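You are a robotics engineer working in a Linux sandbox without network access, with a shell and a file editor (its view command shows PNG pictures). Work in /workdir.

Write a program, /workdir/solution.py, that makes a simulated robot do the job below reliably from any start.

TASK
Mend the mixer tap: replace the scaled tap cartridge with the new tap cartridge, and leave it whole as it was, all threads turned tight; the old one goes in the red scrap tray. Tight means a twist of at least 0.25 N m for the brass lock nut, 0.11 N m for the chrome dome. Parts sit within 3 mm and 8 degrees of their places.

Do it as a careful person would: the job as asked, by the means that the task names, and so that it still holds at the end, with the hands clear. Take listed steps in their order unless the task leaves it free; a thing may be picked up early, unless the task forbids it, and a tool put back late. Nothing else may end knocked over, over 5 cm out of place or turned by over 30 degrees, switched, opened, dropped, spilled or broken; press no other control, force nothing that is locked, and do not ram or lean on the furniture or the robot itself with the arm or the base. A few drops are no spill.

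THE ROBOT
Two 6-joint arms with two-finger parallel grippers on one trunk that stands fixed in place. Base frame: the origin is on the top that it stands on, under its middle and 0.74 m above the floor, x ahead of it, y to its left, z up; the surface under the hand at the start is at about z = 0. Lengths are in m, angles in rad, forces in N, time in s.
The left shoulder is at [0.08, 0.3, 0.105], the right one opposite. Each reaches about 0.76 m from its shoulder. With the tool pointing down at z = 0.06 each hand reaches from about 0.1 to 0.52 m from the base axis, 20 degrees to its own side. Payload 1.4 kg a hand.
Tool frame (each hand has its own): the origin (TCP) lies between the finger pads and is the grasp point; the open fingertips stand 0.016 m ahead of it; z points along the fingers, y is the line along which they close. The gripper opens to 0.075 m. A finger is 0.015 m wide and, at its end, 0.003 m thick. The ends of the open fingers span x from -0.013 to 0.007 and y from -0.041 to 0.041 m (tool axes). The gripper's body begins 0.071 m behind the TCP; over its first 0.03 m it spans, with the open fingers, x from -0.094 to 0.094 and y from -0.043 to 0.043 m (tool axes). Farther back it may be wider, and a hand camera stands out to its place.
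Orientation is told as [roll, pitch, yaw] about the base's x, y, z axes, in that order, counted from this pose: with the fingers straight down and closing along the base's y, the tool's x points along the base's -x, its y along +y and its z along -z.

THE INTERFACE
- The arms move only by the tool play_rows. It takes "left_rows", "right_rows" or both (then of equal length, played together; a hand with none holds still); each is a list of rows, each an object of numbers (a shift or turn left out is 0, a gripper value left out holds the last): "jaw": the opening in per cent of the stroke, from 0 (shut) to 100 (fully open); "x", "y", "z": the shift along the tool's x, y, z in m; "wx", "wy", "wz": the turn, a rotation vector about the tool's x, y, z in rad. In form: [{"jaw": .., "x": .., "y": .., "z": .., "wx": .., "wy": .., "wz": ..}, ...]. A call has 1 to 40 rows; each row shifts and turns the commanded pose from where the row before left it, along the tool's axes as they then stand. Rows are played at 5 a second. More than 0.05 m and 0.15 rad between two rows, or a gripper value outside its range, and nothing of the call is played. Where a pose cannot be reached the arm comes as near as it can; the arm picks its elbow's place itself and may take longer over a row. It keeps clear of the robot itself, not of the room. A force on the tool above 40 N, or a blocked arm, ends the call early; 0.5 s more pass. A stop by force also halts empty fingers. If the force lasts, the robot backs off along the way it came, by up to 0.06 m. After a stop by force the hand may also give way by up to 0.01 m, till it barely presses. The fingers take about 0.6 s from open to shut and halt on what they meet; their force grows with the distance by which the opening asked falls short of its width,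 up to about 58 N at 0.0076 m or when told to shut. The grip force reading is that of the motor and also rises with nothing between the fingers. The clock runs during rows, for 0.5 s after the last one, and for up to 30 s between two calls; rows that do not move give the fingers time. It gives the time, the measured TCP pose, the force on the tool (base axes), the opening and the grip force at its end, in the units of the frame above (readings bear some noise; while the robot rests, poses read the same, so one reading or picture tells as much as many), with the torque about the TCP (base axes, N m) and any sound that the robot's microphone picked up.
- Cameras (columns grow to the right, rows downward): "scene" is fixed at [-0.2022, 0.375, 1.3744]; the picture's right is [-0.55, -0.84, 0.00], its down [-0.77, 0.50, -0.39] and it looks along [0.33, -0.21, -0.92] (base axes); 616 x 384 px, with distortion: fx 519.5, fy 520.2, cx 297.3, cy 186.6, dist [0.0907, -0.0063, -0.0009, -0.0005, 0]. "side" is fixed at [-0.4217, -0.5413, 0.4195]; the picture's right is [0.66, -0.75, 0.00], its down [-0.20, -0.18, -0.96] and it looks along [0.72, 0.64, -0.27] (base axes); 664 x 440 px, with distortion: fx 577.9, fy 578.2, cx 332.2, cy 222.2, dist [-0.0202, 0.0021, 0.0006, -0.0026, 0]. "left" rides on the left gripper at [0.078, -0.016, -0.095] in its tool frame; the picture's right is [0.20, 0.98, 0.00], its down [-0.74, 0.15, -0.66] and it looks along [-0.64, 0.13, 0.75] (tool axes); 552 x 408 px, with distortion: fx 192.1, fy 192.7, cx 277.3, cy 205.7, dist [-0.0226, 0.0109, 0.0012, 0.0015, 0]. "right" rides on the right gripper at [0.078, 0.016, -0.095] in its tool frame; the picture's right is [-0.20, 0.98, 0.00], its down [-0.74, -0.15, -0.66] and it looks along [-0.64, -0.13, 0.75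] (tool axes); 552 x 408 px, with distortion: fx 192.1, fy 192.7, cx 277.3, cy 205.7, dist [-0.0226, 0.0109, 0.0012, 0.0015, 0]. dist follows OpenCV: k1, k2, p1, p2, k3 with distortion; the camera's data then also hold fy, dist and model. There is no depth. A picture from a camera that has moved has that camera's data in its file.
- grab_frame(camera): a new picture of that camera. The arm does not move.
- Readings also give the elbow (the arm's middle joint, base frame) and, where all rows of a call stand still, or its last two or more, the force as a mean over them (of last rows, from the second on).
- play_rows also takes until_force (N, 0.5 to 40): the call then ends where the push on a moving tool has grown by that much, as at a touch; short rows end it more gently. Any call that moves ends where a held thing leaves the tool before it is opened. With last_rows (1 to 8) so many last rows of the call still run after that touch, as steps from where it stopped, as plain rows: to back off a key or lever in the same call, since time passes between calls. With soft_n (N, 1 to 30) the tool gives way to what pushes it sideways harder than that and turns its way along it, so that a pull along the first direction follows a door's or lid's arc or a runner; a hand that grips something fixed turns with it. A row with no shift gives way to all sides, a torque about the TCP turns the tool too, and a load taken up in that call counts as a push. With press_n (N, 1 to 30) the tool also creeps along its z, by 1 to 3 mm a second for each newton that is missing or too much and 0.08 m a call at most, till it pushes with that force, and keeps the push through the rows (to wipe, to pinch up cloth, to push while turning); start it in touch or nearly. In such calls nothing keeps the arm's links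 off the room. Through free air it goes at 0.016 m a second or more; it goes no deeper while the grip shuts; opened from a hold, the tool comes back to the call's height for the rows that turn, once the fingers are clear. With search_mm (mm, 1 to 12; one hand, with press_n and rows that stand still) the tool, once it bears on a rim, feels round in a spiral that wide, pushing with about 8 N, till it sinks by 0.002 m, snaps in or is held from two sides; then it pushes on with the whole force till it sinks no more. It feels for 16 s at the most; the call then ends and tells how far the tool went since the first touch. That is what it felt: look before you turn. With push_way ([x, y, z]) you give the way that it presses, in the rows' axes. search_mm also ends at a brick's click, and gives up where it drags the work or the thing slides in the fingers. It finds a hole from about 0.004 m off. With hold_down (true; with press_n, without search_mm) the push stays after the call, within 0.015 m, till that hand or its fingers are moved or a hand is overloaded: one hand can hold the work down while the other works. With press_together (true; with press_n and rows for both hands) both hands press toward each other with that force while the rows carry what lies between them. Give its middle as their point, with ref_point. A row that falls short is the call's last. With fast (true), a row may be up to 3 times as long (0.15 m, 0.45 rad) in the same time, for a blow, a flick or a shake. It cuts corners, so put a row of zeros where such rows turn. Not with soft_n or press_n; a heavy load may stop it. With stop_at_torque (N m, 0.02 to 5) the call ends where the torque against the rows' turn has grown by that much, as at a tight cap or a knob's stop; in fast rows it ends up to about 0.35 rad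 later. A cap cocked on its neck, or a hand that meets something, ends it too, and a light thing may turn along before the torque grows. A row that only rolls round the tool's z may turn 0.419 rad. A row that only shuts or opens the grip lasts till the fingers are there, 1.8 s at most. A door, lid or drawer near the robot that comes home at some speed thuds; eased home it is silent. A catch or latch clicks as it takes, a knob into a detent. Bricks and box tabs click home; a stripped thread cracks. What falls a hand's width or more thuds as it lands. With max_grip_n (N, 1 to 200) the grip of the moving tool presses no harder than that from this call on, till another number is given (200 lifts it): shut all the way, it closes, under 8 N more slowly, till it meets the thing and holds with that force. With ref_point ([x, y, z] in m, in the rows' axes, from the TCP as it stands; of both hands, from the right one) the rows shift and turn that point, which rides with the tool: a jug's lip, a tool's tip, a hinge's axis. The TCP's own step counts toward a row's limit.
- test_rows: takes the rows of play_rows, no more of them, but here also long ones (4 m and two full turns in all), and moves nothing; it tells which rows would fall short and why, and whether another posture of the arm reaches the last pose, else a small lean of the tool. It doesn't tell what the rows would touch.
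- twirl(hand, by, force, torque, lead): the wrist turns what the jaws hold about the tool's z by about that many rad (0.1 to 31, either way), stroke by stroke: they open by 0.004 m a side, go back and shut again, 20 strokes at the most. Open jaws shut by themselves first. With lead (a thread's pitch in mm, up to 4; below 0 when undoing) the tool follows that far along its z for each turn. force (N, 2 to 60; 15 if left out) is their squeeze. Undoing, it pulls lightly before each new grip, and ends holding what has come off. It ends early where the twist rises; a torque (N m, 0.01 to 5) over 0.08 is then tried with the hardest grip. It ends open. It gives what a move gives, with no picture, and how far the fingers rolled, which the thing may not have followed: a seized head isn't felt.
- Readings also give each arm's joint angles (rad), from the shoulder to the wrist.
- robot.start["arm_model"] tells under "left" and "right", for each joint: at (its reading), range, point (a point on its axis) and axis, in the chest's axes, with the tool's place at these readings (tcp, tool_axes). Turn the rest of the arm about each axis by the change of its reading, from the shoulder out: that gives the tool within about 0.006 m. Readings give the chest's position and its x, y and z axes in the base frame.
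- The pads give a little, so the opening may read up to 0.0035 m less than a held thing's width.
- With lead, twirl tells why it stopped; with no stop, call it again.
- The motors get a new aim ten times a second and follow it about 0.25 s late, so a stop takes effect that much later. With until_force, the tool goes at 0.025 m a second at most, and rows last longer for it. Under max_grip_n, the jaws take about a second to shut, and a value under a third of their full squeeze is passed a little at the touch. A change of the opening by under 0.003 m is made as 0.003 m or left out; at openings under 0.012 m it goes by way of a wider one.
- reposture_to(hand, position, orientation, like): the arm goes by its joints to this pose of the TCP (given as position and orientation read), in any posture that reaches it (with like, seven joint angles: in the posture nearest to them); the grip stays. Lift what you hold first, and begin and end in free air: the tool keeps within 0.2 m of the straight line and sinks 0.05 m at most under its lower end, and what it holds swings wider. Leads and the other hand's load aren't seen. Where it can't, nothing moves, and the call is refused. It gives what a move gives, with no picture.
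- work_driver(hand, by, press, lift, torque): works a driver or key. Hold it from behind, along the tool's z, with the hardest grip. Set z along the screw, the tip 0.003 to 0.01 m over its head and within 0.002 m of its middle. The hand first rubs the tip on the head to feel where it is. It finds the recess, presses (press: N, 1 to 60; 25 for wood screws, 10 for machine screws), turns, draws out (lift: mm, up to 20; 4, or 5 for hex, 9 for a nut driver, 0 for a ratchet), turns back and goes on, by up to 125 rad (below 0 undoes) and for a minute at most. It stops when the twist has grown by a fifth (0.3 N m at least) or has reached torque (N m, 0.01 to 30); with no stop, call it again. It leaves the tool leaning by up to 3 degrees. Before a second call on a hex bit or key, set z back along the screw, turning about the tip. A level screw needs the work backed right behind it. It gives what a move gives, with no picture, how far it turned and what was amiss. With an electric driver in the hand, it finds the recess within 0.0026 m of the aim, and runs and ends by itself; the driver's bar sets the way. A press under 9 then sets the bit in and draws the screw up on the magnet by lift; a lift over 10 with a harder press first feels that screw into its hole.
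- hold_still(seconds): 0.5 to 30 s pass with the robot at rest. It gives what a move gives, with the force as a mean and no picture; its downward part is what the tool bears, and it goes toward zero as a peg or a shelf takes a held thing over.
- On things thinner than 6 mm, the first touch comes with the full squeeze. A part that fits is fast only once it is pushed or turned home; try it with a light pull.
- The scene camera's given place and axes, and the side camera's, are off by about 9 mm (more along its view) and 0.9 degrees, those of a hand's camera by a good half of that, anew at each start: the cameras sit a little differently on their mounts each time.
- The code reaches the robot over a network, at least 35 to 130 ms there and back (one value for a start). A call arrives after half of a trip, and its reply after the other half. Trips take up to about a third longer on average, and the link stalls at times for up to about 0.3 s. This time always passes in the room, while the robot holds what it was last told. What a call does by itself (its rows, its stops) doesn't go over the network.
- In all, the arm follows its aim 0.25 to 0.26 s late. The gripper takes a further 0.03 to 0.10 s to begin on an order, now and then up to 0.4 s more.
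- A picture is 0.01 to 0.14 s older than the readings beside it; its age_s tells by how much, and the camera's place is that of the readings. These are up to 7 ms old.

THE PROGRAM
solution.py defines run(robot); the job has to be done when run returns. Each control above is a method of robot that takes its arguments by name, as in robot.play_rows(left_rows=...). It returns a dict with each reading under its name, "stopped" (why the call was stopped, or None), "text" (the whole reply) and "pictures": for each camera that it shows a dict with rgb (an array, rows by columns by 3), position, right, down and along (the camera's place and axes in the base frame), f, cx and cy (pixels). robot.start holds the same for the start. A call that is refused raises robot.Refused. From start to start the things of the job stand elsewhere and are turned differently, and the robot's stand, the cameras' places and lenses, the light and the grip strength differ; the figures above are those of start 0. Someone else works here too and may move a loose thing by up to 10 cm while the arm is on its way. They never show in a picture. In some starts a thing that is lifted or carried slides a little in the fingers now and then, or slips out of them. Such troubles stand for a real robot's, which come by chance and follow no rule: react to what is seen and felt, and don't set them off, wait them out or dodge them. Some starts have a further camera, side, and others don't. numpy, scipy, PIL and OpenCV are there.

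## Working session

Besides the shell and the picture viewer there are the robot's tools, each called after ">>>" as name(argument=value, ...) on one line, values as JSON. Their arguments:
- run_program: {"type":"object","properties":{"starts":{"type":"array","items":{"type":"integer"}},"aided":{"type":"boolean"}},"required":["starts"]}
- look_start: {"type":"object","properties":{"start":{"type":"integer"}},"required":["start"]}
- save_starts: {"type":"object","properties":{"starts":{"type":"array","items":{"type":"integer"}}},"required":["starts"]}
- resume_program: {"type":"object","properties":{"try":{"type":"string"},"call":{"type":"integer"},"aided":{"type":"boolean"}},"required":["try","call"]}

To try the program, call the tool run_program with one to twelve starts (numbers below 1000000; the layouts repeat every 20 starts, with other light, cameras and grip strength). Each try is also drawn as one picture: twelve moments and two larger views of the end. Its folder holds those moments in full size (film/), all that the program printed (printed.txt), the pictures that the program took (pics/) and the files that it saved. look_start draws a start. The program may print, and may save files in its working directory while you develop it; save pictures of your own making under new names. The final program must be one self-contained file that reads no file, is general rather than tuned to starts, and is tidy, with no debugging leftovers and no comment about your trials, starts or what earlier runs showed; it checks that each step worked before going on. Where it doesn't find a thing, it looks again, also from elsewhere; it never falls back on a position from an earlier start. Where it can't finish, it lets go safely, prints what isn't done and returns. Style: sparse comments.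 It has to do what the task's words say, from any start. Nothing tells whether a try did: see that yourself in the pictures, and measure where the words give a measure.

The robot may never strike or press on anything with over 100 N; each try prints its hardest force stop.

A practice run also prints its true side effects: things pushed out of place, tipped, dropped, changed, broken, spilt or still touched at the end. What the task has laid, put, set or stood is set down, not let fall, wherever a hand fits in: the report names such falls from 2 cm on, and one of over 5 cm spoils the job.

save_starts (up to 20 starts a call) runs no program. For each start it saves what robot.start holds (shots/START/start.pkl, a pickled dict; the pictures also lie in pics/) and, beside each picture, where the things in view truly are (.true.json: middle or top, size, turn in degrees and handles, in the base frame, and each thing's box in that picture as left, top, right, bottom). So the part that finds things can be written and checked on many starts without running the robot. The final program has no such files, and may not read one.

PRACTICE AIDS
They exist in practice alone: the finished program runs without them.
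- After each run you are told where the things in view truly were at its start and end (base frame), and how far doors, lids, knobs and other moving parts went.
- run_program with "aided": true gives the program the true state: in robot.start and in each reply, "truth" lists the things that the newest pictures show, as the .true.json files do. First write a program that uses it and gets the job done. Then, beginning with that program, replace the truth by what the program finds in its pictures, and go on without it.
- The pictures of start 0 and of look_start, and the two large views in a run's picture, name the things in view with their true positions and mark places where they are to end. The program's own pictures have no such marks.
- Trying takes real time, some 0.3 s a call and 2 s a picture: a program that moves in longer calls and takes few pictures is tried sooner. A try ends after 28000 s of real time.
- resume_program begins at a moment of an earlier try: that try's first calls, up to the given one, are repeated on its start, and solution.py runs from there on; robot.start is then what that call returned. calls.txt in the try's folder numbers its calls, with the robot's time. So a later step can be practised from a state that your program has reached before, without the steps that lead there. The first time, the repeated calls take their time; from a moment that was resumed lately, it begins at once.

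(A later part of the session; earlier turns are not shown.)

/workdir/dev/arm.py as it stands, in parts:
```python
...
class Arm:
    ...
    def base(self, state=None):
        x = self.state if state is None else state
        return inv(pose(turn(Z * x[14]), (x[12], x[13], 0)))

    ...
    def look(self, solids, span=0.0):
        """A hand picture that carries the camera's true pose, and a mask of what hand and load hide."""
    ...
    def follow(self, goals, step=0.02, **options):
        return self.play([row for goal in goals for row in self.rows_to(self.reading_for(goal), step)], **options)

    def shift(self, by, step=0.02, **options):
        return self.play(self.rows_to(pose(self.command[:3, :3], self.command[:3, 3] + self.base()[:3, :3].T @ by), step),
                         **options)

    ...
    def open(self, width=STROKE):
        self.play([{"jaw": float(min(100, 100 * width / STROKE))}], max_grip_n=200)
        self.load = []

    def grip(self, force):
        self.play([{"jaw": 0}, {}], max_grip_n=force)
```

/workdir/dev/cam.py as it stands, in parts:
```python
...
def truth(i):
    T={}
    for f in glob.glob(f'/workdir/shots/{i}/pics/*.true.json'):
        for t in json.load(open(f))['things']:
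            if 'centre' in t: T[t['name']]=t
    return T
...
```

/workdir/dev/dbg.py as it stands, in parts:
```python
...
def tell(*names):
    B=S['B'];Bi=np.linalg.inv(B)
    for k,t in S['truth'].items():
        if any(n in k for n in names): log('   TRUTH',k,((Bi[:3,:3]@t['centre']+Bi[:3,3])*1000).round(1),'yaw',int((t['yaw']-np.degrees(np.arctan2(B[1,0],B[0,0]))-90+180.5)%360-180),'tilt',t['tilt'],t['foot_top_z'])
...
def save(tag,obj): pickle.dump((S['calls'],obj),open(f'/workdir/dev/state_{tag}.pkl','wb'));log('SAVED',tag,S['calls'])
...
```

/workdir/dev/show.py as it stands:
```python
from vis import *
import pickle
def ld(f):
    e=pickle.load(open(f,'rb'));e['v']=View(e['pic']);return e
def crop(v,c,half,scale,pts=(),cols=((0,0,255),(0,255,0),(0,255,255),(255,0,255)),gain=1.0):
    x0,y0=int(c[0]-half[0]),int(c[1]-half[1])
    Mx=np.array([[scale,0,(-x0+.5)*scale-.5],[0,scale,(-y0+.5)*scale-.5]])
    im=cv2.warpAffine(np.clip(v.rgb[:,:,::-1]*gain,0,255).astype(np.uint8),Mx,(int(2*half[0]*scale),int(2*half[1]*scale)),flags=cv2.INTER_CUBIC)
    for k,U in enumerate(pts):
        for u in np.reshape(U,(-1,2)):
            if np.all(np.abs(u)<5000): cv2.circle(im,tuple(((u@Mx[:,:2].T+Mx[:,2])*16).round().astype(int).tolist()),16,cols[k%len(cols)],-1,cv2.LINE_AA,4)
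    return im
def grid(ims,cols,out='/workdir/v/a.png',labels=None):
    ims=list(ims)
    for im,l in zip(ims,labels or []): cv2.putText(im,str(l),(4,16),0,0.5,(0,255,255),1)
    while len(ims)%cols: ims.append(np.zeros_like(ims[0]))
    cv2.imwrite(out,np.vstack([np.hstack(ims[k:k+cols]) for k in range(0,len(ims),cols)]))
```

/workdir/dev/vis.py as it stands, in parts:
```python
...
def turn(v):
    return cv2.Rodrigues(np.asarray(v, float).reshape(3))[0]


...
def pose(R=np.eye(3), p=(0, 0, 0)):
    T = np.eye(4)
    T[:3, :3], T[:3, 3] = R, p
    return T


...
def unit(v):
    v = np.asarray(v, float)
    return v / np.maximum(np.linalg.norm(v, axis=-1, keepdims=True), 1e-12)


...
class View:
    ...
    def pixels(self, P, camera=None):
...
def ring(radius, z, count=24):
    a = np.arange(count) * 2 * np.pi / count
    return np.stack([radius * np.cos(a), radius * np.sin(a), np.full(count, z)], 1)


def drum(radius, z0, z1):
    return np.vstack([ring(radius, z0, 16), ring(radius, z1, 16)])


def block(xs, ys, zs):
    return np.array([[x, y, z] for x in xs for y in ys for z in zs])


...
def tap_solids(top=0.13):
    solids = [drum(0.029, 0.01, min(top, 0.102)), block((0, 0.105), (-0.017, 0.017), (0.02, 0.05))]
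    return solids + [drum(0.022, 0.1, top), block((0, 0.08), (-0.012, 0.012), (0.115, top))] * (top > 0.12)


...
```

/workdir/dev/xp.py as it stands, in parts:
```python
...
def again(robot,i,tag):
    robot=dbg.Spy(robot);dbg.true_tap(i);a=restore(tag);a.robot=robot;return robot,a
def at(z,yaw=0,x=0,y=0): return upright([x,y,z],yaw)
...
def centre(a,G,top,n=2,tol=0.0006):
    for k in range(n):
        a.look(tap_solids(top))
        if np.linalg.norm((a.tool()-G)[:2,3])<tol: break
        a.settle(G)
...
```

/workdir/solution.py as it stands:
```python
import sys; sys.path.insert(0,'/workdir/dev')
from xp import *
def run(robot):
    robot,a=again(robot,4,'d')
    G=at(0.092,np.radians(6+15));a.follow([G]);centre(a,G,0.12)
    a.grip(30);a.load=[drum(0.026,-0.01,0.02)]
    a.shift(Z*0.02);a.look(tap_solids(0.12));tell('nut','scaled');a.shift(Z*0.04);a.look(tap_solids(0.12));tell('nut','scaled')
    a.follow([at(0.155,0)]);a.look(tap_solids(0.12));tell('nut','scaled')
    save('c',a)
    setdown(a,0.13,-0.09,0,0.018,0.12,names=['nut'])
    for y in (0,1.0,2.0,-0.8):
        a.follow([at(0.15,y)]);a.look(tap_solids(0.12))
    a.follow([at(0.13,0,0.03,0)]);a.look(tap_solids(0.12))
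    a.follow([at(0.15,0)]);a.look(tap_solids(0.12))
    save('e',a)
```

View /workdir/runs/013_start4/film.png

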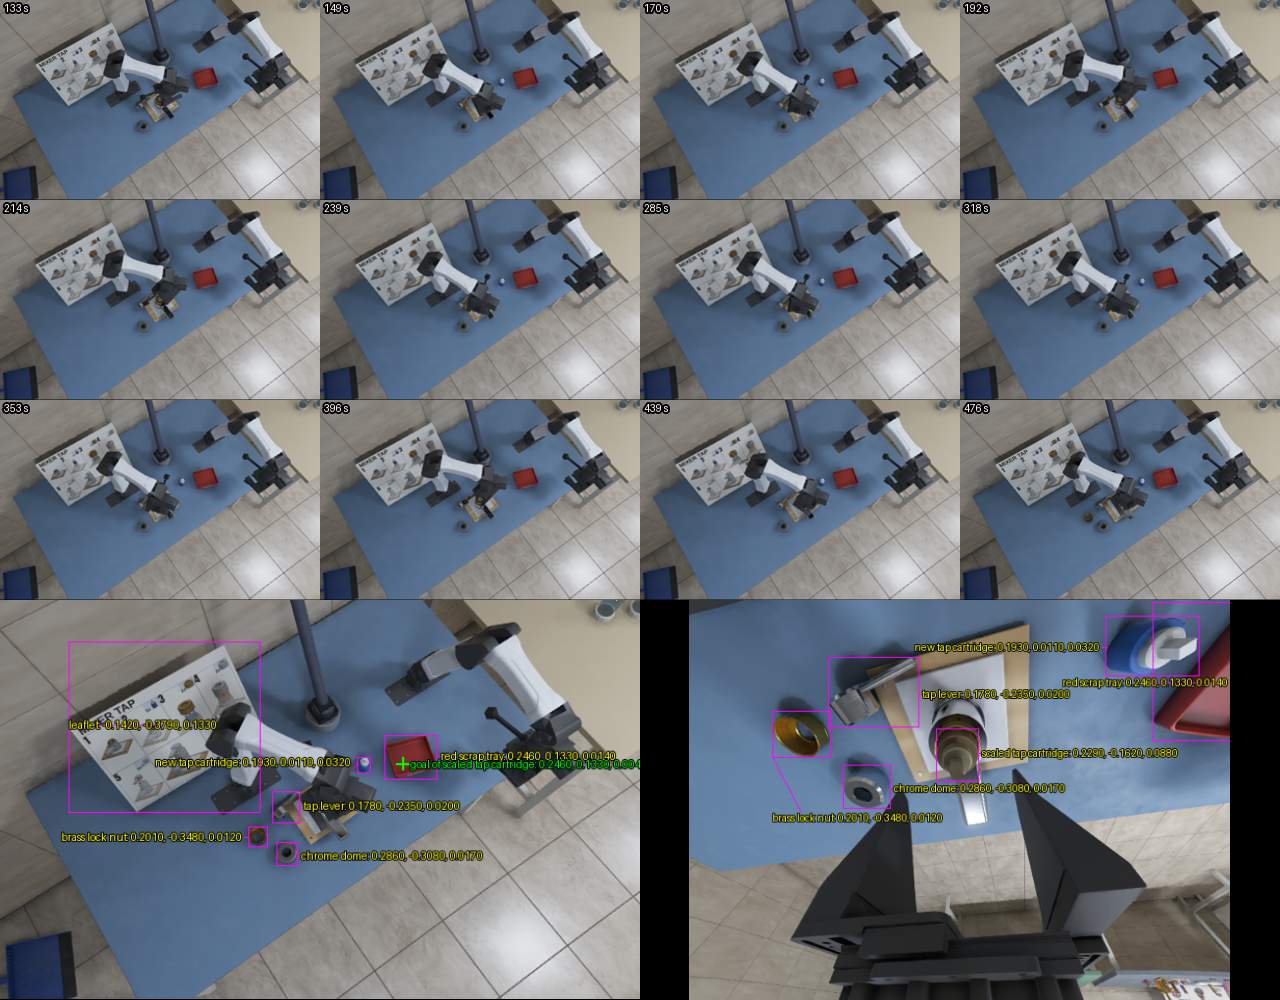

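```bash
cd /workdir; grep "^373" runs/013_start4/log.txt; cat runs/008_start4/solution.py; cut -c1-260 runs/008_start4/log.txt | tail -32
```

```text
373 r run/setdown/follow t450.5 p[85.1, -60.4, 149.7] tilt[-0.3, 0.3] yaw0.6 lag [0.0, 0.0, 0.0] F [0.7, 0.9, 1.4] M [-0.01, 0.02, -0.01] w 0.0 0.0 stopped in row 6 (right hand): the held thing left the tool; the commanded pose is now the measured one
import sys; sys.path.insert(0,'/workdir/dev')
from ex import *
def run(robot):
    a,B=setup(robot,4)
    at=lambda z,yaw=0,x=0,y=0:B@upright([x,y,z],yaw)
    a.go(upright([0.3,-0.28,0.16],0))
    a.go(at(0.16));a.look(0.03)
    a.go(at(0.14));a.look()
    for k in range(3): a.nudge(at(0.14))
    a.look()
    a.go(at(0.121));a.nudge(at(0.121));a.look()
    a.jaw(0);a.look();a.tell('lever')
    for k in range(8):
        a.rel(Z*0.005)
    a.look();a.tell('lever','cartr')
    a.pic('side')
    P=at(0.155,0.5,x=0.0,y=0.0)
    a.go(upright([0.21,-0.32,0.155],0));a.look()
    a.go(upright([0.21,-0.32,0.04],0));a.look();a.tell('lever')
    a.rel(-Z*0.035,step=0.004,until_force=4);a.look();a.tell('lever')
    a.rel(Z*0)
    a.jaw(100);a.look();a.tell('lever')
    a.rel(Z*0.13);a.look();a.tell('lever')
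    a.top=0.12
    a.go(at(0.15));a.look();a.tell('dome','cartr')
    a.go(at(0.10));a.look()
    a.nudge(at(0.092));a.look();a.nudge(at(0.092));a.look()
    a.save('a')
rel t 17.7 p[-1.0, -0.1, 151.0] tilt[-0.3, -0.6] yaw-0.1 cmd-read [0.5, 0.1, 3.5] F [-0.4, -0.2, -1.8] M [-0.03, 0.03, -0.02] w 0.0409 52.1  
rel t 18.5 p[-1.3, -0.2, 155.7] tilt[-0.3, -0.6] yaw-0.1 cmd-read [0.8, 0.2, 3.8] F [0.2, 0.3, -1.8] M [0.02, 0.0, 0.05] w 0.0409 51.7  
LOOK 06 186 186 p[-1.2, -0.4, 155.5] tilt[-0.0, -0.4] yaw-0.1 shift [0.1, -0.1, -0.2]
   TRUTH new tap cartridge [-32.0, 173.6, 32.0] [0.035, 0.038, 0.064] yaw -246 tilt 0 [0.0, 0.064]
   TRUTH tap lever [27.0, -0.5, 151.0] [0.042, 0.099, 0.027] yaw 0 tilt 0 [0.138, 0.165]
   TRUTH scaled tap cartridge [1.0, -0.0, 88.0] [0.035, 0.038, 0.064] yaw 0 tilt 0 [0.056, 0.12]
go t 21.1 p[-17.1, -156.3, 154.0] tilt[0.5, -0.5] yaw-1.0 cmd-read [-3.6, -1.4, 1.0] F [1.0, 1.2, 0.3] M [-0.02, 0.0, -0.02] w 0.0409 51.2  
LOOK 08 167 167 p[-18.3, -151.8, 153.2] tilt[0.6, -0.2] yaw-0.8 shift [-1.3, 4.5, -0.8]
go t 23.0 p[-21.1, -156.1, 68.4] tilt[0.4, -0.2] yaw-0.9 cmd-read [0.2, -1.5, -28.3] F [0.9, 0.9, 0.1] M [-0.01, 0.04, 0.0] w 0.0409 51.2  ["right hand out of reach, approached as far as the arm can: row 5 (row 5: the arm would meet the robot's body; short by 
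LOOK 09 119 120 p[-21.6, -155.7, 69.7] tilt[0.3, -0.9] yaw-1.0 shift [-0.5, 0.4, 1.3]
   TRUTH tap lever [7.3, -156.2, 63.0] [0.042, 0.099, 0.027] yaw -2 tilt 2 [0.048, 0.078]
rel t 24.0 p[-22.5, -156.2, 68.1] tilt[0.2, -0.9] yaw-1.0 cmd-read [0.9, 0.5, -33.4] F [-0.3, 0.5, -0.9] M [-0.01, 0.03, -0.01] w 0.0409 51.9  ["right hand out of reach, approached as far as the arm can: row 1 (row 1: the arm would meet the robot's body; short
LOOK 10 120 120 p[-22.6, -155.7, 68.5] tilt[0.3, -1.1] yaw-1.0 shift [-0.1, 0.5, 0.3]
   TRUTH tap lever [6.3, -156.1, 62.0] [0.042, 0.099, 0.027] yaw -2 tilt 2 [0.047, 0.077]
rel t 25.0 p[-22.6, -155.7, 68.5] tilt[0.2, -1.1] yaw-1.0 cmd-read [0.0, 0.0, 0.0] F [0.3, 0.6, -0.1] M [-0.03, 0.02, -0.01] w 0.0409 51.7  
jaw t 26.2 p[-22.7, -155.6, 67.8] tilt[-0.0, -1.1] yaw-1.0 cmd-read [0.2, -0.1, 0.7] F [-0.6, 0.5, 1.0] M [0.02, -0.01, -0.01] w 0.075 0.1  
LOOK 11 91 106 p[-23.1, -155.5, 68.6] tilt[0.4, -1.5] yaw-1.1 shift [-0.3, 0.2, 0.8]
   TRUTH tap lever [-50.4, -78.1, 20.0] [0.042, 0.099, 0.027] yaw -172 tilt 90 [-0.002, 0.043]
rel t 28.3 p[-25.5, -155.7, 173.1] tilt[0.4, -1.5] yaw-1.1 cmd-read [0.4, 0.3, 26.2] F [-1.5, 0.1, -1.2] M [-0.03, -0.03, 0.0] w 0.075 0.1  ['right hand out of reach, approached as far as the arm can: row 6 (row 6: joint 4 at its end (1 is at the shoulder); sh
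LOOK 12 152 170 p[-24.4, -157.4, 169.8] tilt[0.5, 0.1] yaw-1.0 shift [1.1, -1.7, -3.3]
   TRUTH tap lever [-51.3, -72.1, 20.0] [0.042, 0.099, 0.027] yaw -171 tilt 90 [-0.003, 0.043]
go t 30.9 p[-1.1, -4.3, 152.6] tilt[-0.3, 0.1] yaw-0.1 cmd-read [1.0, 4.3, -2.6] F [-2.1, -1.7, -1.9] M [-0.04, 0.0, 0.04] w 0.075 0.1  
LOOK 13 170 187 p[4.0, -5.9, 152.9] tilt[-0.7, -0.8] yaw-0.2 shift [5.1, -1.5, 0.3]
   TRUTH new tap cartridge [-32.0, 173.6, 32.0] [0.035, 0.038, 0.064] yaw -246 tilt 0 [0.0, 0.064]
   TRUTH chrome dome [0.0, 0.0, 85.0] [0.054, 0.054, 0.034] yaw 0 tilt 0 [0.068, 0.102]
   TRUTH scaled tap cartridge [1.0, -0.0, 88.0] [0.035, 0.038, 0.064] yaw 0 tilt 0 [0.056, 0.12]
go t 32.3 p[2.9, -1.5, 102.5] tilt[-0.2, -0.4] yaw-0.1 cmd-read [-3.0, 1.5, -2.5] F [0.4, 0.5, 1.4] M [-0.01, 0.0, 0.05] w 0.075 0.1  
LOOK 14 148 164 p[2.7, -2.5, 102.3] tilt[0.0, -0.5] yaw-0.1 shift [-0.2, -1.0, -0.3]
nudge t 33.4 p[0.2, -0.8, 92.7] tilt[0.1, 0.0] yaw0.0 cmd-read [-3.2, 2.3, -3.2] F [2.2, 1.1, 1.3] M [-0.03, -0.01, 0.05] w 0.075 0.0  
LOOK 15 145 160 p[0.7, -0.7, 92.5] tilt[-0.0, -0.1] yaw0.1 shift [0.5, 0.1, -0.2]
nudge t 34.4 p[0.3, -0.3, 91.7] tilt[-0.0, -0.1] yaw0.1 cmd-read [-3.5, 2.5, -3.0] F [0.1, 0.9, -0.6] M [0.02, 0.03, 0.02] w 0.075 0.1  
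LOOK 16 139 160 p[-0.1, -0.3, 91.8] tilt[0.1, -0.0] yaw0.0 shift [-0.4, -0.0, 0.0]
```

```bash
cd /workdir; cat > dev/t.py <<'EOF'
from show import *
ims=[]
for n in (372,384,386,388,390,392):
    e=ld(f'/workdir/runs/013_start4/my_{n}.pkl');v=e['v']
    c=v.pixels([0,0,0.1],e['C']);ims.append(crop(v,c,(55,55),4,gain=1.4))
grid(ims,3)
EOF
cd dev; python3 t.py
```

```text
(no output)
```

View /workdir/v/a.png

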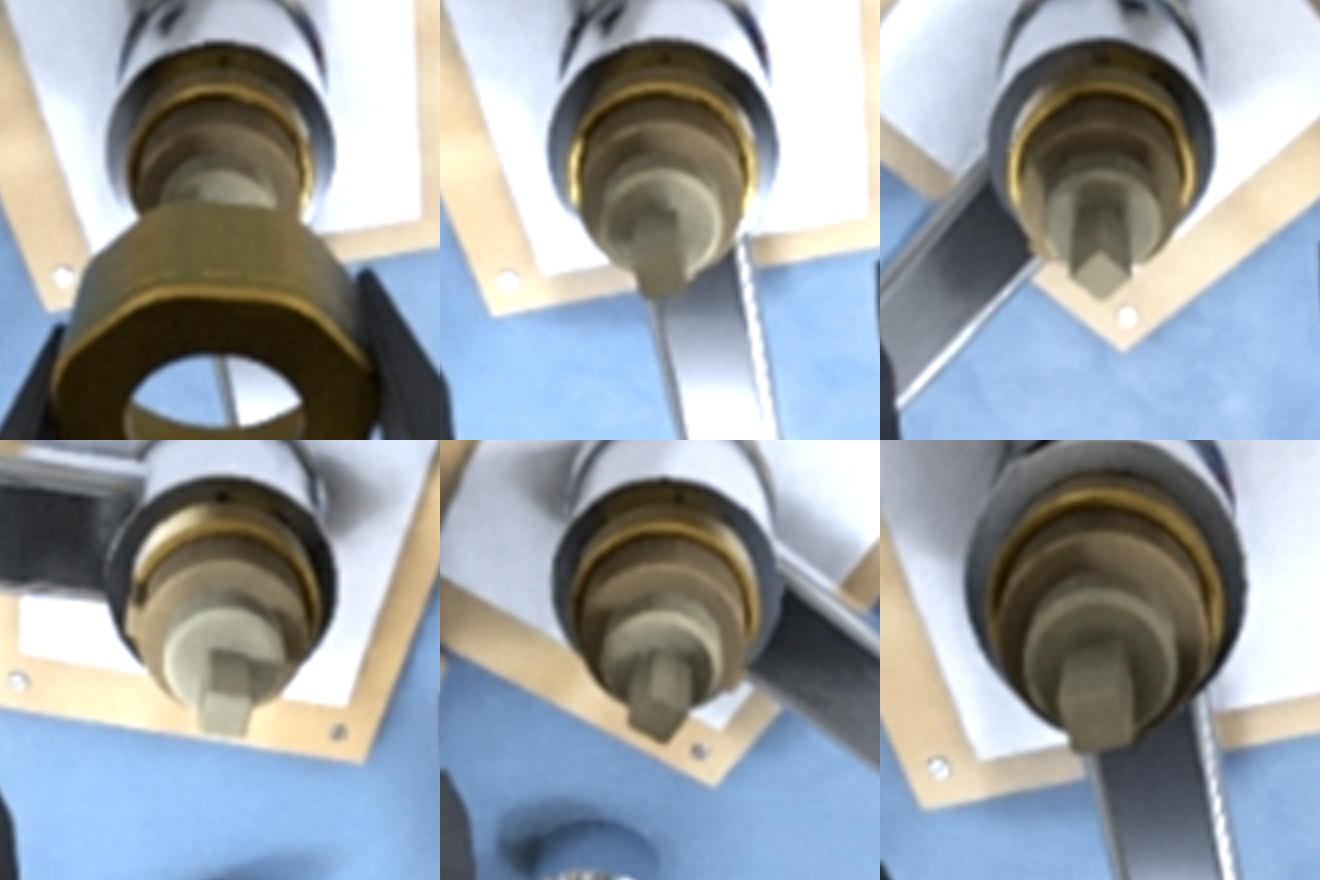

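```bash
cd /workdir; cat > dev/t.py <<'EOF'
from show import *
ims=[]
for n in (384,386,388,390,392,394):
    e=ld(f'/workdir/runs/013_start4/my_{n}.pkl');v=e['v'];C=e['C']
    c=v.pixels([0,0,0.1],C)
    px=lambda P:v.pixels(P,C)
    sq=lambda h,z:np.array([[h*a,h*b,z] for a in(-1,1) for b in(-1,1)])
    ims.append(crop(v,c,(44,48),5,[px(np.vstack([ring(0.026,0.068,40),ring(0.0175,0.092,40)])),px(np.vstack([ring(0.020,0.080,40),ring(0.012,0.102,30)])),px(np.vstack([sq(0.0045,0.12),sq(0.0045,0.102)])),px(block([0.0175,0.0205],[-0.0025,0.0025],[0.08,0.09]))],gain=1.5))
grid(ims,3)
EOF
cd dev; python3 t.py
```

```text
(no output)
```

View /workdir/v/a.png

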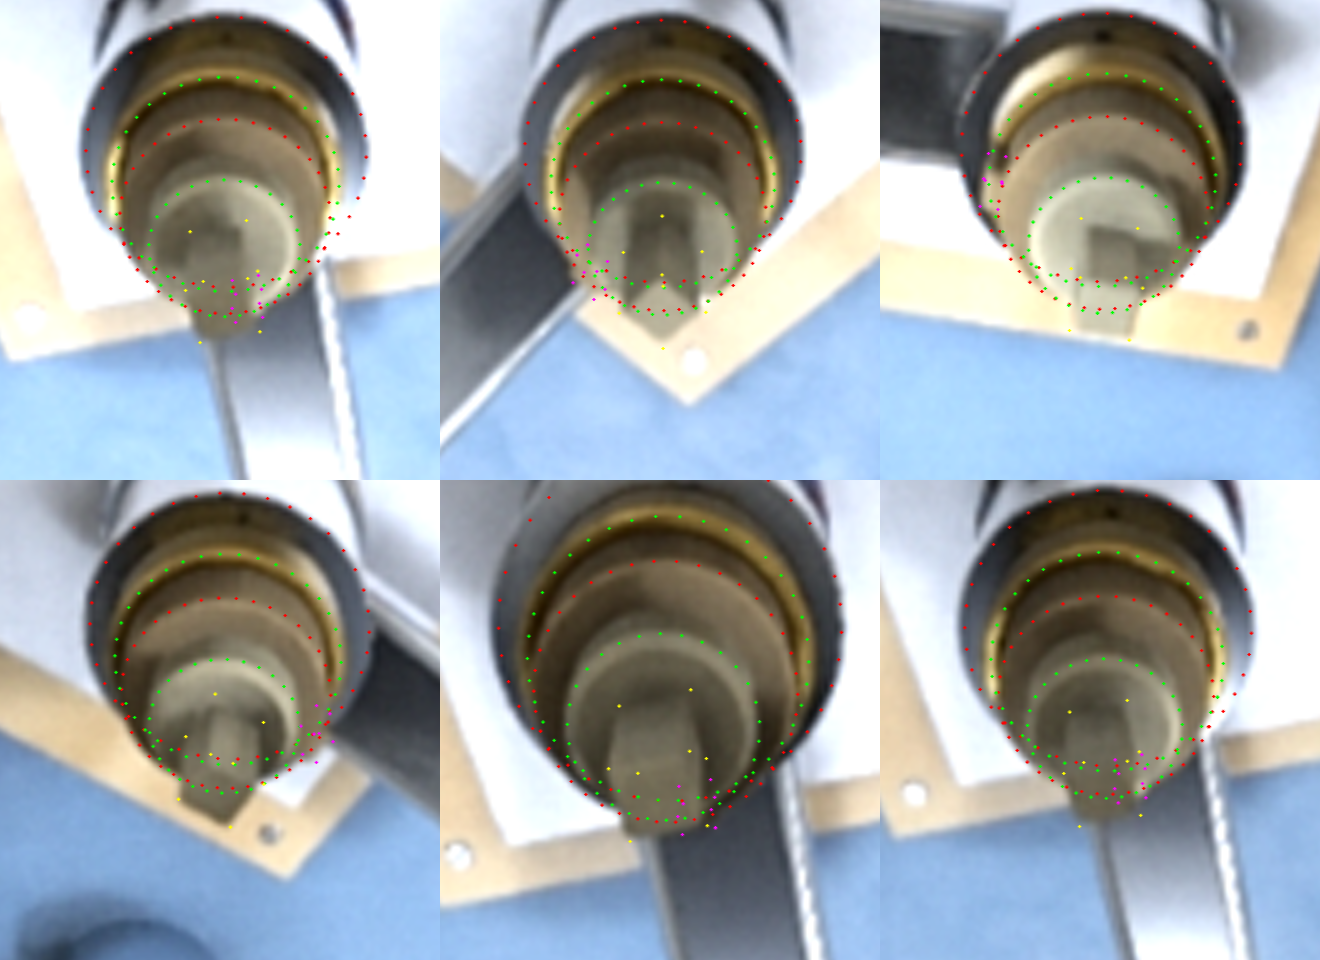

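```bash
cd /workdir
cat > solution.py <<'EOF'
import sys; sys.path.insert(0,'/workdir/dev')
from xp import *
def run(robot):
    robot,a=again(robot,4,'c')
    L=lambda top=0.12:a.look(tap_solids(top))
    a.follow([at(0.15,0,0.02,-0.06)],0.01);a.follow([at(0.06,0,0.03,-0.075)],0.01);a.follow([at(0.045,0,0.13,-0.09)],0.01);L();tell('nut')
    a.follow([at(0.03,0,0.13,-0.09)],0.01)
    a.shift(-Z*0.024,0.003,until_force=4);L();tell('nut')
    a.open();a.shift(Z*0.03);L();tell('nut');a.follow([at(0.15,0,0.13,-0.09)]);L()
    a.follow([at(0.15,0)]);L();G=at(0.099,0);a.follow([G]);centre(a,G,0.12)
    save('f',a)
    a.grip(30);a.load=[drum(0.019,-0.021,0.045)];L();tell('scaled')
    for k in range(5): a.shift(Z*0.01)
    L(0.08);tell('scaled')
    a.follow([at(0.14,0,-0.01,0.09)]);L(0.08);tell('scaled')
    a.follow([at(0.14,0,0.023,0.29)]);L(0.08);tell('scaled')
    a.follow([at(0.06,0,0.023,0.29)]);a.shift(-Z*0.03,0.003,until_force=4);L(0.08);tell('scaled')
    a.open(0.055);a.follow([at(0.12,0,0.023,0.29)]);L(0.08);tell('scaled')
    for y in (0,1.0,2.0,-0.8):
        a.follow([at(0.14,y)]);L(0.08)
    a.follow([at(0.10,1.57)]);L(0.08)
    a.follow([at(0.10,1.57,0,0.04)]);L(0.08)
    a.open()
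    for y in (0,0.8,1.6,2.0):
        a.follow([at(0.11,y,-0.032,0.174)]);L(0.08);tell('new')
    save('g',a)
EOF
```

```text
(no output)
```

>>> resume_program(try="runs/013_start4", call=372, aided=true)

```text
start 4: the program crashed; ended at 480 s after 31 calls; force stops 0; side effects: ut tap worn is still touched; picture: runs/014_start4/film.png
truly, at the start (base frame, m): new tap cartridge middle [0.193, 0.011, 0.032], turned -155.0 degrees; chrome dome middle [0.228, -0.162, 0.085], turned 91.0 degrees; tap lever middle [0.256, -0.161, 0.117], turned 91.0 degrees; red scrap tray top [0.246, 0.133, 0.004], turned -109.0 degrees; red scrap tray middle [0.246, 0.133, 0.014], turned 71.0 degrees
truly, at the end (base frame, m): new tap cartridge middle [0.193, 0.011, 0.032], turned -155.0 degrees; brass lock nut middle [0.36, -0.25, 0.012], turned -16.0 degrees; chrome dome middle [0.286, -0.308, 0.017], turned -6.0 degrees; tap lever middle [0.178, -0.235, 0.02], turned -80.0 degrees; scaled tap cartridge middle [0.22, -0.078, 0.129], turned 91.0 degrees; red scrap tray top [0.246, 0.133, 0.004], turned -109.0 degrees; red scrap tray middle [0.246, 0.133, 0.014], turned 71.0 degrees
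  r = _umath_linalg.det(a, signature=signature)
Traceback (most recent call last):
  File "solution.py", line 16, in run
    a.follow([at(0.14,0,0.023,0.29)]);L(0.08);tell('scaled')
    ~~~~~~~~^^^^^^^^^^^^^^^^^^^^^^^^^
  File "/workdir/dev/arm.py", line 106, in follow
    return self.play([row for goal in goals for row in self.rows_to(self.reading_for(goal), step)], **options)
                                                       ~~~~~~~~~~~~^^^^^^^^^^^^^^^^^^^^^^^^^^^^^^
  File "/workdir/dev/arm.py", line 88, in rows_to
    w = turn_of(R.T @ T[:3, :3])
  File "/workdir/dev/vis.py", line 15, in turn_of
    return Rotation.from_matrix(R).as_rotvec()
           ~~~~~~~~~~~~~~~~~~~~^^^
  File "scipy/spatial/transform/_rotation.pyx", line 1159, in scipy.spatial.transform._rotation.Rotation.from_matrix
numpy.linalg.LinAlgError: SVD did not converge
```

```bash
cd /workdir; cut -c1-170 runs/014_start4/log.txt | grep -v settle | sed 's/_run_code\///; s/<module>\///' | head -60; cat > dev/t.py <<'EOF'
from cam import *
for i in range(20):
    T=truth(i);d=T['chrome dome'];side=1 if d['centre'][1]>0 else -1
    f=lambda c,s:np.hypot(c[0]-.06,c[1]-s*.3)
    n=T['new tap cartridge'];t=T['red scrap tray'];p=d['centre']
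    print(i,'L' if side>0 else 'R','tap',p[:2],'sp',d['yaw']-90,'r %.2f/%.2f'%(f(p,side),f(p,-side)),'| new',n['centre'][:2],'rib',n['yaw']-90,'r %.2f/%.2f'%(f(n['centre'],side),f(n['centre'],-side)),'| tray',t['centre'][:2],'r %.2f/%.2f'%(f(t['centre'],side),f(t['centre'],-side)))
EOF
cd dev; python3 t.py
```

```text
373 r run/follow t449.6 p[21.2, -60.7, 148.6] tilt[-1.0, 0.1] yaw-0.0 lag [-1.2, 0.7, 1.5] F [1.3, 1.4, -0.5] M [0.02, -0.01, -0.03] w 0.0471 30.5
374 r run/follow t452.2 p[29.8, -76.1, 61.8] tilt[-0.1, 0.4] yaw-0.0 lag [0.1, 1.1, -1.8] F [-0.4, 1.0, 0.0] M [-0.02, 0.04, -0.01] w 0.0471 30.4
375 r run/follow t455.1 p[128.0, -91.3, 42.0] tilt[-0.3, 0.3] yaw-0.0 lag [2.0, 1.3, 3.0] F [-2.6, 0.6, -1.7] M [-0.03, -0.01, 0.0] w 0.0471 30.5
376 r run/<lambda> LOOK 32 p[128.4, -90.0, 42.4] tilt[-0.4, 0.5] yaw-0.2 shift [0.4, 1.3, 0.4]
   TRUTH brass lock nut [127.5, -89.2, 38.0] yaw -106 tilt 0 [0.026, 0.05]
377 r run/follow t456.3 p[130.4, -90.0, 31.1] tilt[0.1, 0.5] yaw-0.0 lag [-0.4, 0.1, -1.2] F [0.7, 0.1, -0.4] M [0.02, -0.01, 0.0] w 0.0471 30.6
378 r run/shift t458.4 p[130.8, -89.3, 17.2] tilt[-0.0, 0.5] yaw0.1 lag [0.0, 0.0, 0.0] F [-1.0, 0.2, 0.1] M [-0.05, -0.06, 0.01] w 0.0471 30.2 stopped in row 7 
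379 r run/<lambda> LOOK 0 p[130.7, -89.6, 16.9] tilt[-0.1, 0.5] yaw0.1 shift [-0.1, -0.3, -0.3]
   TRUTH brass lock nut [129.5, -89.3, 13.0] yaw -106 tilt 1 [0.001, 0.025]
380 r run/open t459.6 p[130.3, -89.5, 17.2] tilt[-0.1, 0.5] yaw0.1 lag [0.4, -0.1, -0.3] F [-1.8, -0.6, -0.4] M [0.01, 0.01, -0.03] w 0.075 0.0
381 r run/shift t460.7 p[127.2, -90.2, 40.3] tilt[-1.6, 0.4] yaw0.1 lag [3.4, 0.6, 6.7] F [-0.6, 0.5, -1.3] M [0.02, -0.02, 0.03] w 0.075 0.0
382 r run/<lambda> LOOK 34 p[127.1, -90.2, 40.8] tilt[-1.6, 0.3] yaw0.1 shift [-0.1, 0.0, 0.5]
   TRUTH brass lock nut [130.4, -90.3, 12.0] yaw -106 tilt 0 [0.0, 0.024]
383 r run/follow t462.7 p[129.6, -89.7, 144.8] tilt[-1.2, 0.3] yaw0.1 lag [0.5, -0.3, 5.2] F [-1.0, 0.1, -1.2] M [0.03, -0.02, 0.0] w 0.075 0.1
384 r run/<lambda> LOOK 48 p[130.0, -90.2, 143.5] tilt[-1.3, 0.2] yaw-0.0 shift [0.4, -0.5, -1.3]
385 r run/follow t465.3 p[1.3, -1.8, 151.3] tilt[-0.9, 0.0] yaw-0.1 lag [-1.3, 1.8, -1.2] F [0.8, -0.2, -0.1] M [0.01, -0.02, -0.01] w 0.075 0.0
386 r run/<lambda> LOOK 177 p[1.3, -2.3, 151.8] tilt[-0.7, -0.0] yaw-0.1 shift [0.1, -0.5, 0.5]
387 r run/follow t466.7 p[0.2, -2.3, 102.4] tilt[-0.7, -0.0] yaw0.1 lag [-0.3, 2.3, -3.4] F [1.4, -0.7, 1.0] M [0.03, 0.05, 0.02] w 0.075 0.0
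388 r run/centre LOOK 150 p[0.2, -2.6, 102.1] tilt[-0.8, -0.0] yaw0.0 shift [-0.1, -0.3, -0.3]
393 r run/centre LOOK 152 p[-0.4, 0.2, 98.2] tilt[0.0, -0.1] yaw0.0 shift [-0.4, 0.2, -0.1]
SAVED f 393
394 r run/grip t473.3 p[-0.6, -0.2, 98.4] tilt[0.2, -0.3] yaw0.1 lag [2.5, 2.9, 1.3] F [-0.2, -1.3, 0.8] M [0.05, -0.05, 0.01] w 0.0341 25.8
395 r run/<lambda> LOOK 168 p[-0.5, -0.3, 98.5] tilt[0.2, -0.4] yaw0.0 shift [0.1, -0.1, 0.1]
   TRUTH scaled tap cartridge [1.0, -0.0, 88.0] yaw 0 tilt 0 [0.056, 0.12]
396 r run/shift t474.4 p[-1.5, -1.1, 100.9] tilt[-0.0, -0.6] yaw0.1 lag [3.5, 3.7, 9.0] F [-1.0, -0.8, -7.1] M [0.07, -0.03, 0.03] w 0.0341 25.3
397 r run/shift t475.2 p[-0.4, -0.3, 114.0] tilt[-0.2, -0.8] yaw0.0 lag [2.4, 2.9, 5.9] F [0.8, -0.4, -2.2] M [0.02, -0.03, 0.01] w 0.0341 25.7
398 r run/shift t476.1 p[1.0, 0.6, 124.8] tilt[0.2, -0.6] yaw0.1 lag [0.9, 1.9, 5.0] F [-0.1, -0.3, -2.3] M [0.04, -0.02, 0.01] w 0.0341 25.8
399 r run/shift t476.9 p[1.7, 0.8, 135.5] tilt[0.3, -0.5] yaw-0.0 lag [0.2, 1.7, 4.3] F [0.0, -0.2, -1.8] M [0.02, -0.02, -0.02] w 0.0341 25.8
400 r run/shift t477.7 p[1.1, 0.9, 146.2] tilt[0.3, -0.5] yaw-0.0 lag [0.8, 1.6, 3.6] F [-0.5, -0.5, -1.2] M [0.03, -0.03, 0.0] w 0.0341 25.3
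401 r run/<lambda> LOOK 188 p[1.6, 1.2, 146.1] tilt[0.4, -0.4] yaw-0.1 shift [0.6, 0.2, -0.1]
   TRUTH scaled tap cartridge [4.0, 1.9, 135.0] yaw 0 tilt 0 [0.103, 0.167]
402 r run/follow t479.6 p[-10.5, 84.4, 139.3] tilt[-0.5, -0.6] yaw-0.1 lag [0.4, 5.6, 0.8] F [-1.4, -2.0, -2.3] M [-0.01, -0.05, 0.07] w 0.0341 25.8
403 r run/<lambda> LOOK 115 p[-9.4, 83.9, 140.6] tilt[-0.3, -0.5] yaw-0.0 shift [1.1, -0.5, 1.3]
   TRUTH scaled tap cartridge [-6.5, 84.1, 129.0] yaw 0 tilt 1 [0.096, 0.161]
0 L tap [0.186, 0.114] sp -191.0 r 0.22/0.43 | new [0.077, -0.149] rib -108.0 r 0.45/0.15 | tray [0.218, -0.092] r 0.42/0.26
1 R tap [0.099, -0.075] sp -15.0 r 0.23/0.38 | new [0.047, 0.111] rib -1.0 r 0.41/0.19 | tray [0.277, 0.217] r 0.56/0.23
2 R tap [0.12, -0.147] sp -15.0 r 0.16/0.45 | new [0.11, 0.105] rib -86.0 r 0.41/0.20 | tray [0.209, 0.061] r 0.39/0.28
3 R tap [0.138, -0.005] sp -31.0 r 0.31/0.31 | new [0.074, 0.13] rib -82.0 r 0.43/0.17 | tray [0.287, 0.112] r 0.47/0.29
4 R tap [0.228, -0.162] sp 1.0 r 0.22/0.49 | new [0.193, 0.011] rib -245.0 r 0.34/0.32 | tray [0.246, 0.133] r 0.47/0.25
5 R tap [0.172, -0.195] sp -1.0 r 0.15/0.51 | new [0.074, -0.058] rib 42.0 r 0.24/0.36 | tray [0.212, 0.009] r 0.34/0.33
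6 R tap [0.159, -0.207] sp -5.0 r 0.14/0.52 | new [0.153, -0.041] rib -94.0 r 0.28/0.35 | tray [0.267, 0.009] r 0.37/0.36
7 R tap [0.113, -0.061] sp -6.0 r 0.24/0.36 | new [0.08, 0.147] rib -235.0 r 0.45/0.15 | tray [0.192, 0.129] r 0.45/0.22
8 R tap [0.267, -0.173] sp 5.0 r 0.24/0.52 | new [0.145, -0.155] rib 6.0 r 0.17/0.46 | tray [0.152, 0.123] r 0.43/0.20
9 L tap [0.135, 0.114] sp -169.0 r 0.20/0.42 | new [0.148, -0.023] rib 7.0 r 0.33/0.29 | tray [0.12, -0.137] r 0.44/0.17
10 L tap [0.142, 0.106] sp -188.0 r 0.21/0.41 | new [0.174, -0.019] rib -150.0 r 0.34/0.30 | tray [0.143, -0.149] r 0.46/0.17
11 R tap [0.187, -0.195] sp 1.0 r 0.16/0.51 | new [0.084, -0.019] rib -15.0 r 0.28/0.32 | tray [0.258, 0.0] r 0.36/0.36
12 R tap [0.069, -0.108] sp -39.0 r 0.19/0.41 | new [0.212, -0.051] rib -91.0 r 0.29/0.38 | tray [0.34, 0.107] r 0.49/0.34
13 R tap [0.139, -0.146] sp 3.0 r 0.17/0.45 | new [0.244, -0.045] rib -215.0 r 0.31/0.39 | tray [0.219, 0.137] r 0.47/0.23
14 R tap [0.127, -0.148] sp 4.0 r 0.17/0.45 | new [0.023, -0.168] rib -144.0 r 0.14/0.47 | tray [0.161, 0.089] r 0.40/0.23
15 R tap [0.233, -0.12] sp -7.0 r 0.25/0.45 | new [0.354, 0.017] rib -227.0 r 0.43/0.41 | tray [0.245, 0.196] r 0.53/0.21
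16 R tap [0.033, -0.111] sp -31.0 r 0.19/0.41 | new [0.074, 0.144] rib -220.0 r 0.44/0.16 | tray [0.243, 0.03] r 0.38/0.33
17 L tap [0.142, 0.091] sp -181.0 r 0.22/0.40 | new [0.083, -0.049] rib 86.0 r 0.35/0.25 | tray [0.232, -0.16] r 0.49/0.22
18 L tap [0.181, 0.104] sp -192.0 r 0.23/0.42 | new [0.128, -0.111] rib -197.0 r 0.42/0.20 | tray [0.249, -0.192] r 0.53/0.22
19 R tap [0.194, -0.196] sp 12.0 r 0.17/0.51 | new [0.074, -0.065] rib -44.0 r 0.24/0.37 | tray [0.21, 0.073] r 0.40/0.27
```

```bash
cd /workdir; cat >> dev/xp.py <<'EOF'
def leaning(a,p,yaw,lean):
    out=unit((np.array(p)-put(a.base(),a.chain.foot))*[1,1,0])
    return pose(turn(np.cross(out,Z)*lean)@turn(Z*yaw)@DOWN,p)
EOF
cat > solution.py <<'EOF'
import sys; sys.path.insert(0,'/workdir/dev')
from xp import *
def run(robot):
    robot,a=again(robot,4,'f')
    L=lambda top=0.12:a.look(tap_solids(top))
    a.grip(30);a.load=[drum(0.019,-0.021,0.045)]
    a.shift(Z*0.04,0.01);L(0.08);tell('scaled')
    a.follow([at(0.13,0,0.06,0.06)],0.01);a.follow([at(0.08,0,0.08,0.12)],0.01);L(0.08);tell('scaled')
    a.follow([at(0.085,0,0.06,0.21)],0.01);L(0.08);tell('scaled')
    a.follow([leaning(a,[0.023,0.295,0.085],0,0.25)],0.01);L(0.08);tell('scaled')
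    a.follow([leaning(a,[0.023,0.295,0.062],0,0.25)],0.01);a.shift(-Z*0.03,0.003,until_force=4);L(0.08);tell('scaled')
    a.open(0.055);a.follow([leaning(a,[0.023,0.295,0.12],0,0.25)]);L(0.08);tell('scaled')
    for y in (0,1.0,2.0,-0.8):
        a.follow([at(0.14,y)]);L(0.08)
    a.follow([at(0.11,1.57)]);L(0.08)
    a.follow([at(0.11,1.57,0,0.04)]);L(0.08)
    a.open()
    for y in (2.0,1.2,0.4,-0.4):
        a.follow([at(0.10,y,-0.032,0.174)]);L(0.08);tell('new')
    a.follow([at(0.10,2.0,-0.032,0.174)]);L(0.08)
    save('g',a)
EOF
```

```text
(no output)
```

>>> resume_program(try="runs/014_start4", call=393, aided=true)

```text
start 4: the program ran to its end; ended at 525 s after 39 calls; force stops 0; side effects: none; picture: runs/015_start4/film.png
truly, at the start (base frame, m): new tap cartridge middle [0.193, 0.011, 0.032], turned -155.0 degrees; chrome dome middle [0.228, -0.162, 0.085], turned 91.0 degrees; tap lever middle [0.256, -0.161, 0.117], turned 91.0 degrees; red scrap tray top [0.246, 0.133, 0.004], turned -109.0 degrees; red scrap tray middle [0.246, 0.133, 0.014], turned 71.0 degrees
truly, at the end (base frame, m): new tap cartridge middle [0.193, 0.011, 0.032], turned -155.0 degrees; brass lock nut middle [0.357, -0.248, 0.012], turned -12.0 degrees; chrome dome middle [0.286, -0.308, 0.017], turned -6.0 degrees; tap lever middle [0.178, -0.235, 0.02], turned -80.0 degrees; scaled tap cartridge middle [0.254, 0.135, 0.036], turned 92.0 degrees; red scrap tray top [0.246, 0.133, 0.004], turned -109.0 degrees; red scrap tray middle [0.246, 0.133, 0.014], turned 71.0 degrees
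```

```bash
cd /workdir; cut -c1-130 runs/015_start4/log.txt | grep -v settle | sed 's/_run_code\///; s/<module>\///' | grep -E "LOOK|TRUTH|SAVED|shift" | head -60; cat > dev/t.py <<'EOF'
from show import *
import glob
fs=sorted(glob.glob('/workdir/runs/015_start4/my_*.pkl'))
ims=[];lab=[]
for f in fs[6:]:
    e=ld(f);v=e['v'];C=e['C'];n=int(f[-7:-4])
    P=[0,0,0.075] if len(ims)<6 else [-0.032,0.174,0.035]
    c=v.pixels(P,C)
    ims.append(crop(v,c,(40,40),4,gain=1.3));lab.append(n)
grid(ims,4,labels=lab)
EOF
cd dev; python3 t.py
```

```text
395 r run/shift t474.7 p[1.3, 0.3, 135.0] tilt[0.3, -0.2] yaw0.1 lag [0.5, 2.3, 4.7] F [0.0, 0.3, -1.6] M [0.02, -0.04, 0
396 r run/<lambda> LOOK 182 p[1.9, 0.7, 135.0] tilt[0.4, -0.2] yaw0.0 shift [0.6, 0.3, -0.0]
   TRUTH scaled tap cartridge [3.0, 1.9, 125.0] yaw 0 tilt 0 [0.093, 0.157]
399 r run/<lambda> LOOK 71 p[77.9, 112.4, 82.6] tilt[-0.7, -0.5] yaw0.3 shift [0.9, -1.3, 2.6]
   TRUTH scaled tap cartridge [80.0, 111.6, 70.0] yaw 0 tilt 1 [0.037, 0.102]
401 r run/<lambda> LOOK 82 p[61.3, 207.8, 85.2] tilt[0.4, 0.3] yaw0.1 shift [0.7, 1.5, -0.1]
   TRUTH scaled tap cartridge [64.6, 205.9, 71.0] yaw 0 tilt 0 [0.039, 0.103]
403 r run/<lambda> LOOK 40 p[22.9, 287.8, 76.6] tilt[4.8, 10.8] yaw0.7 shift [-1.1, -1.7, -1.8]
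   TRUTH scaled tap cartridge [28.0, 288.6, 63.0] yaw 0 tilt 11 [0.027, 0.099]
405 r run/shift t488.3 p[23.3, 290.4, 52.2] tilt[5.0, 11.6] yaw0.4 lag [0.0, 0.0, 0.0] F [0.2, -0.8, 1.3] M [-0.06, -0.04
406 r run/<lambda> LOOK 0 p[23.3, 290.6, 51.9] tilt[5.0, 11.7] yaw0.3 shift [0.0, 0.2, -0.3]
   TRUTH scaled tap cartridge [28.1, 290.6, 39.0] yaw 0 tilt 12 [0.003, 0.075]
409 r run/<lambda> LOOK 51 p[24.4, 294.8, 120.2] tilt[5.8, 13.1] yaw0.5 shift [0.5, -0.4, 0.3]
   TRUTH scaled tap cartridge [31.2, 296.5, 36.0] yaw 1 tilt 0 [0.004, 0.068]
411 r run/<lambda> LOOK 186 p[1.2, 5.7, 140.4] tilt[0.2, 0.7] yaw0.0 shift [-0.2, 1.3, -0.7]
413 r run/<lambda> LOOK 173 p[0.8, -0.6, 139.6] tilt[-0.1, 0.4] yaw56.4 shift [0.6, -0.3, -0.1]
415 r run/<lambda> LOOK 157 p[2.6, 2.2, 139.6] tilt[-0.2, 0.3] yaw114.0 shift [-0.6, 0.3, -0.3]
417 r run/<lambda> LOOK 177 p[0.6, 3.5, 139.6] tilt[-0.0, 0.1] yaw-45.0 shift [-0.4, -0.1, -0.0]
419 r run/<lambda> LOOK 132 p[0.6, -1.2, 109.6] tilt[-0.5, -0.3] yaw88.9 shift [0.3, -0.5, -0.5]
421 r run/<lambda> LOOK 149 p[-2.0, 36.0, 110.3] tilt[-0.2, -0.2] yaw89.8 shift [0.2, 0.3, 0.4]
424 r run/<lambda> LOOK 0 p[-32.2, 171.6, 101.2] tilt[0.1, 0.4] yaw113.9 shift [-0.2, -0.0, -0.1]
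   TRUTH new tap cartridge [-32.0, 173.6, 32.0] yaw 114 tilt 0 [0.0, 0.064]
426 r run/<lambda> LOOK 77 p[-35.4, 173.9, 102.9] tilt[-0.1, 0.4] yaw69.6 shift [-1.0, 0.4, 2.2]
   TRUTH new tap cartridge [-32.0, 173.6, 32.0] yaw 114 tilt 0 [0.0, 0.064]
428 r run/<lambda> LOOK 132 p[-33.4, 174.2, 94.9] tilt[-0.7, -1.0] yaw23.6 shift [0.9, 0.1, -2.0]
   TRUTH new tap cartridge [-32.0, 173.6, 32.0] yaw 114 tilt 0 [0.0, 0.064]
430 r run/<lambda> LOOK 127 p[-35.0, 173.5, 97.5] tilt[-0.3, -0.6] yaw-22.2 shift [-0.6, -1.0, -0.6]
   TRUTH new tap cartridge [-32.0, 173.6, 32.0] yaw 114 tilt 0 [0.0, 0.064]
432 r run/<lambda> LOOK 0 p[-29.9, 173.9, 98.1] tilt[-0.2, -0.5] yaw113.6 shift [0.6, 0.2, -0.0]
SAVED g 432
```

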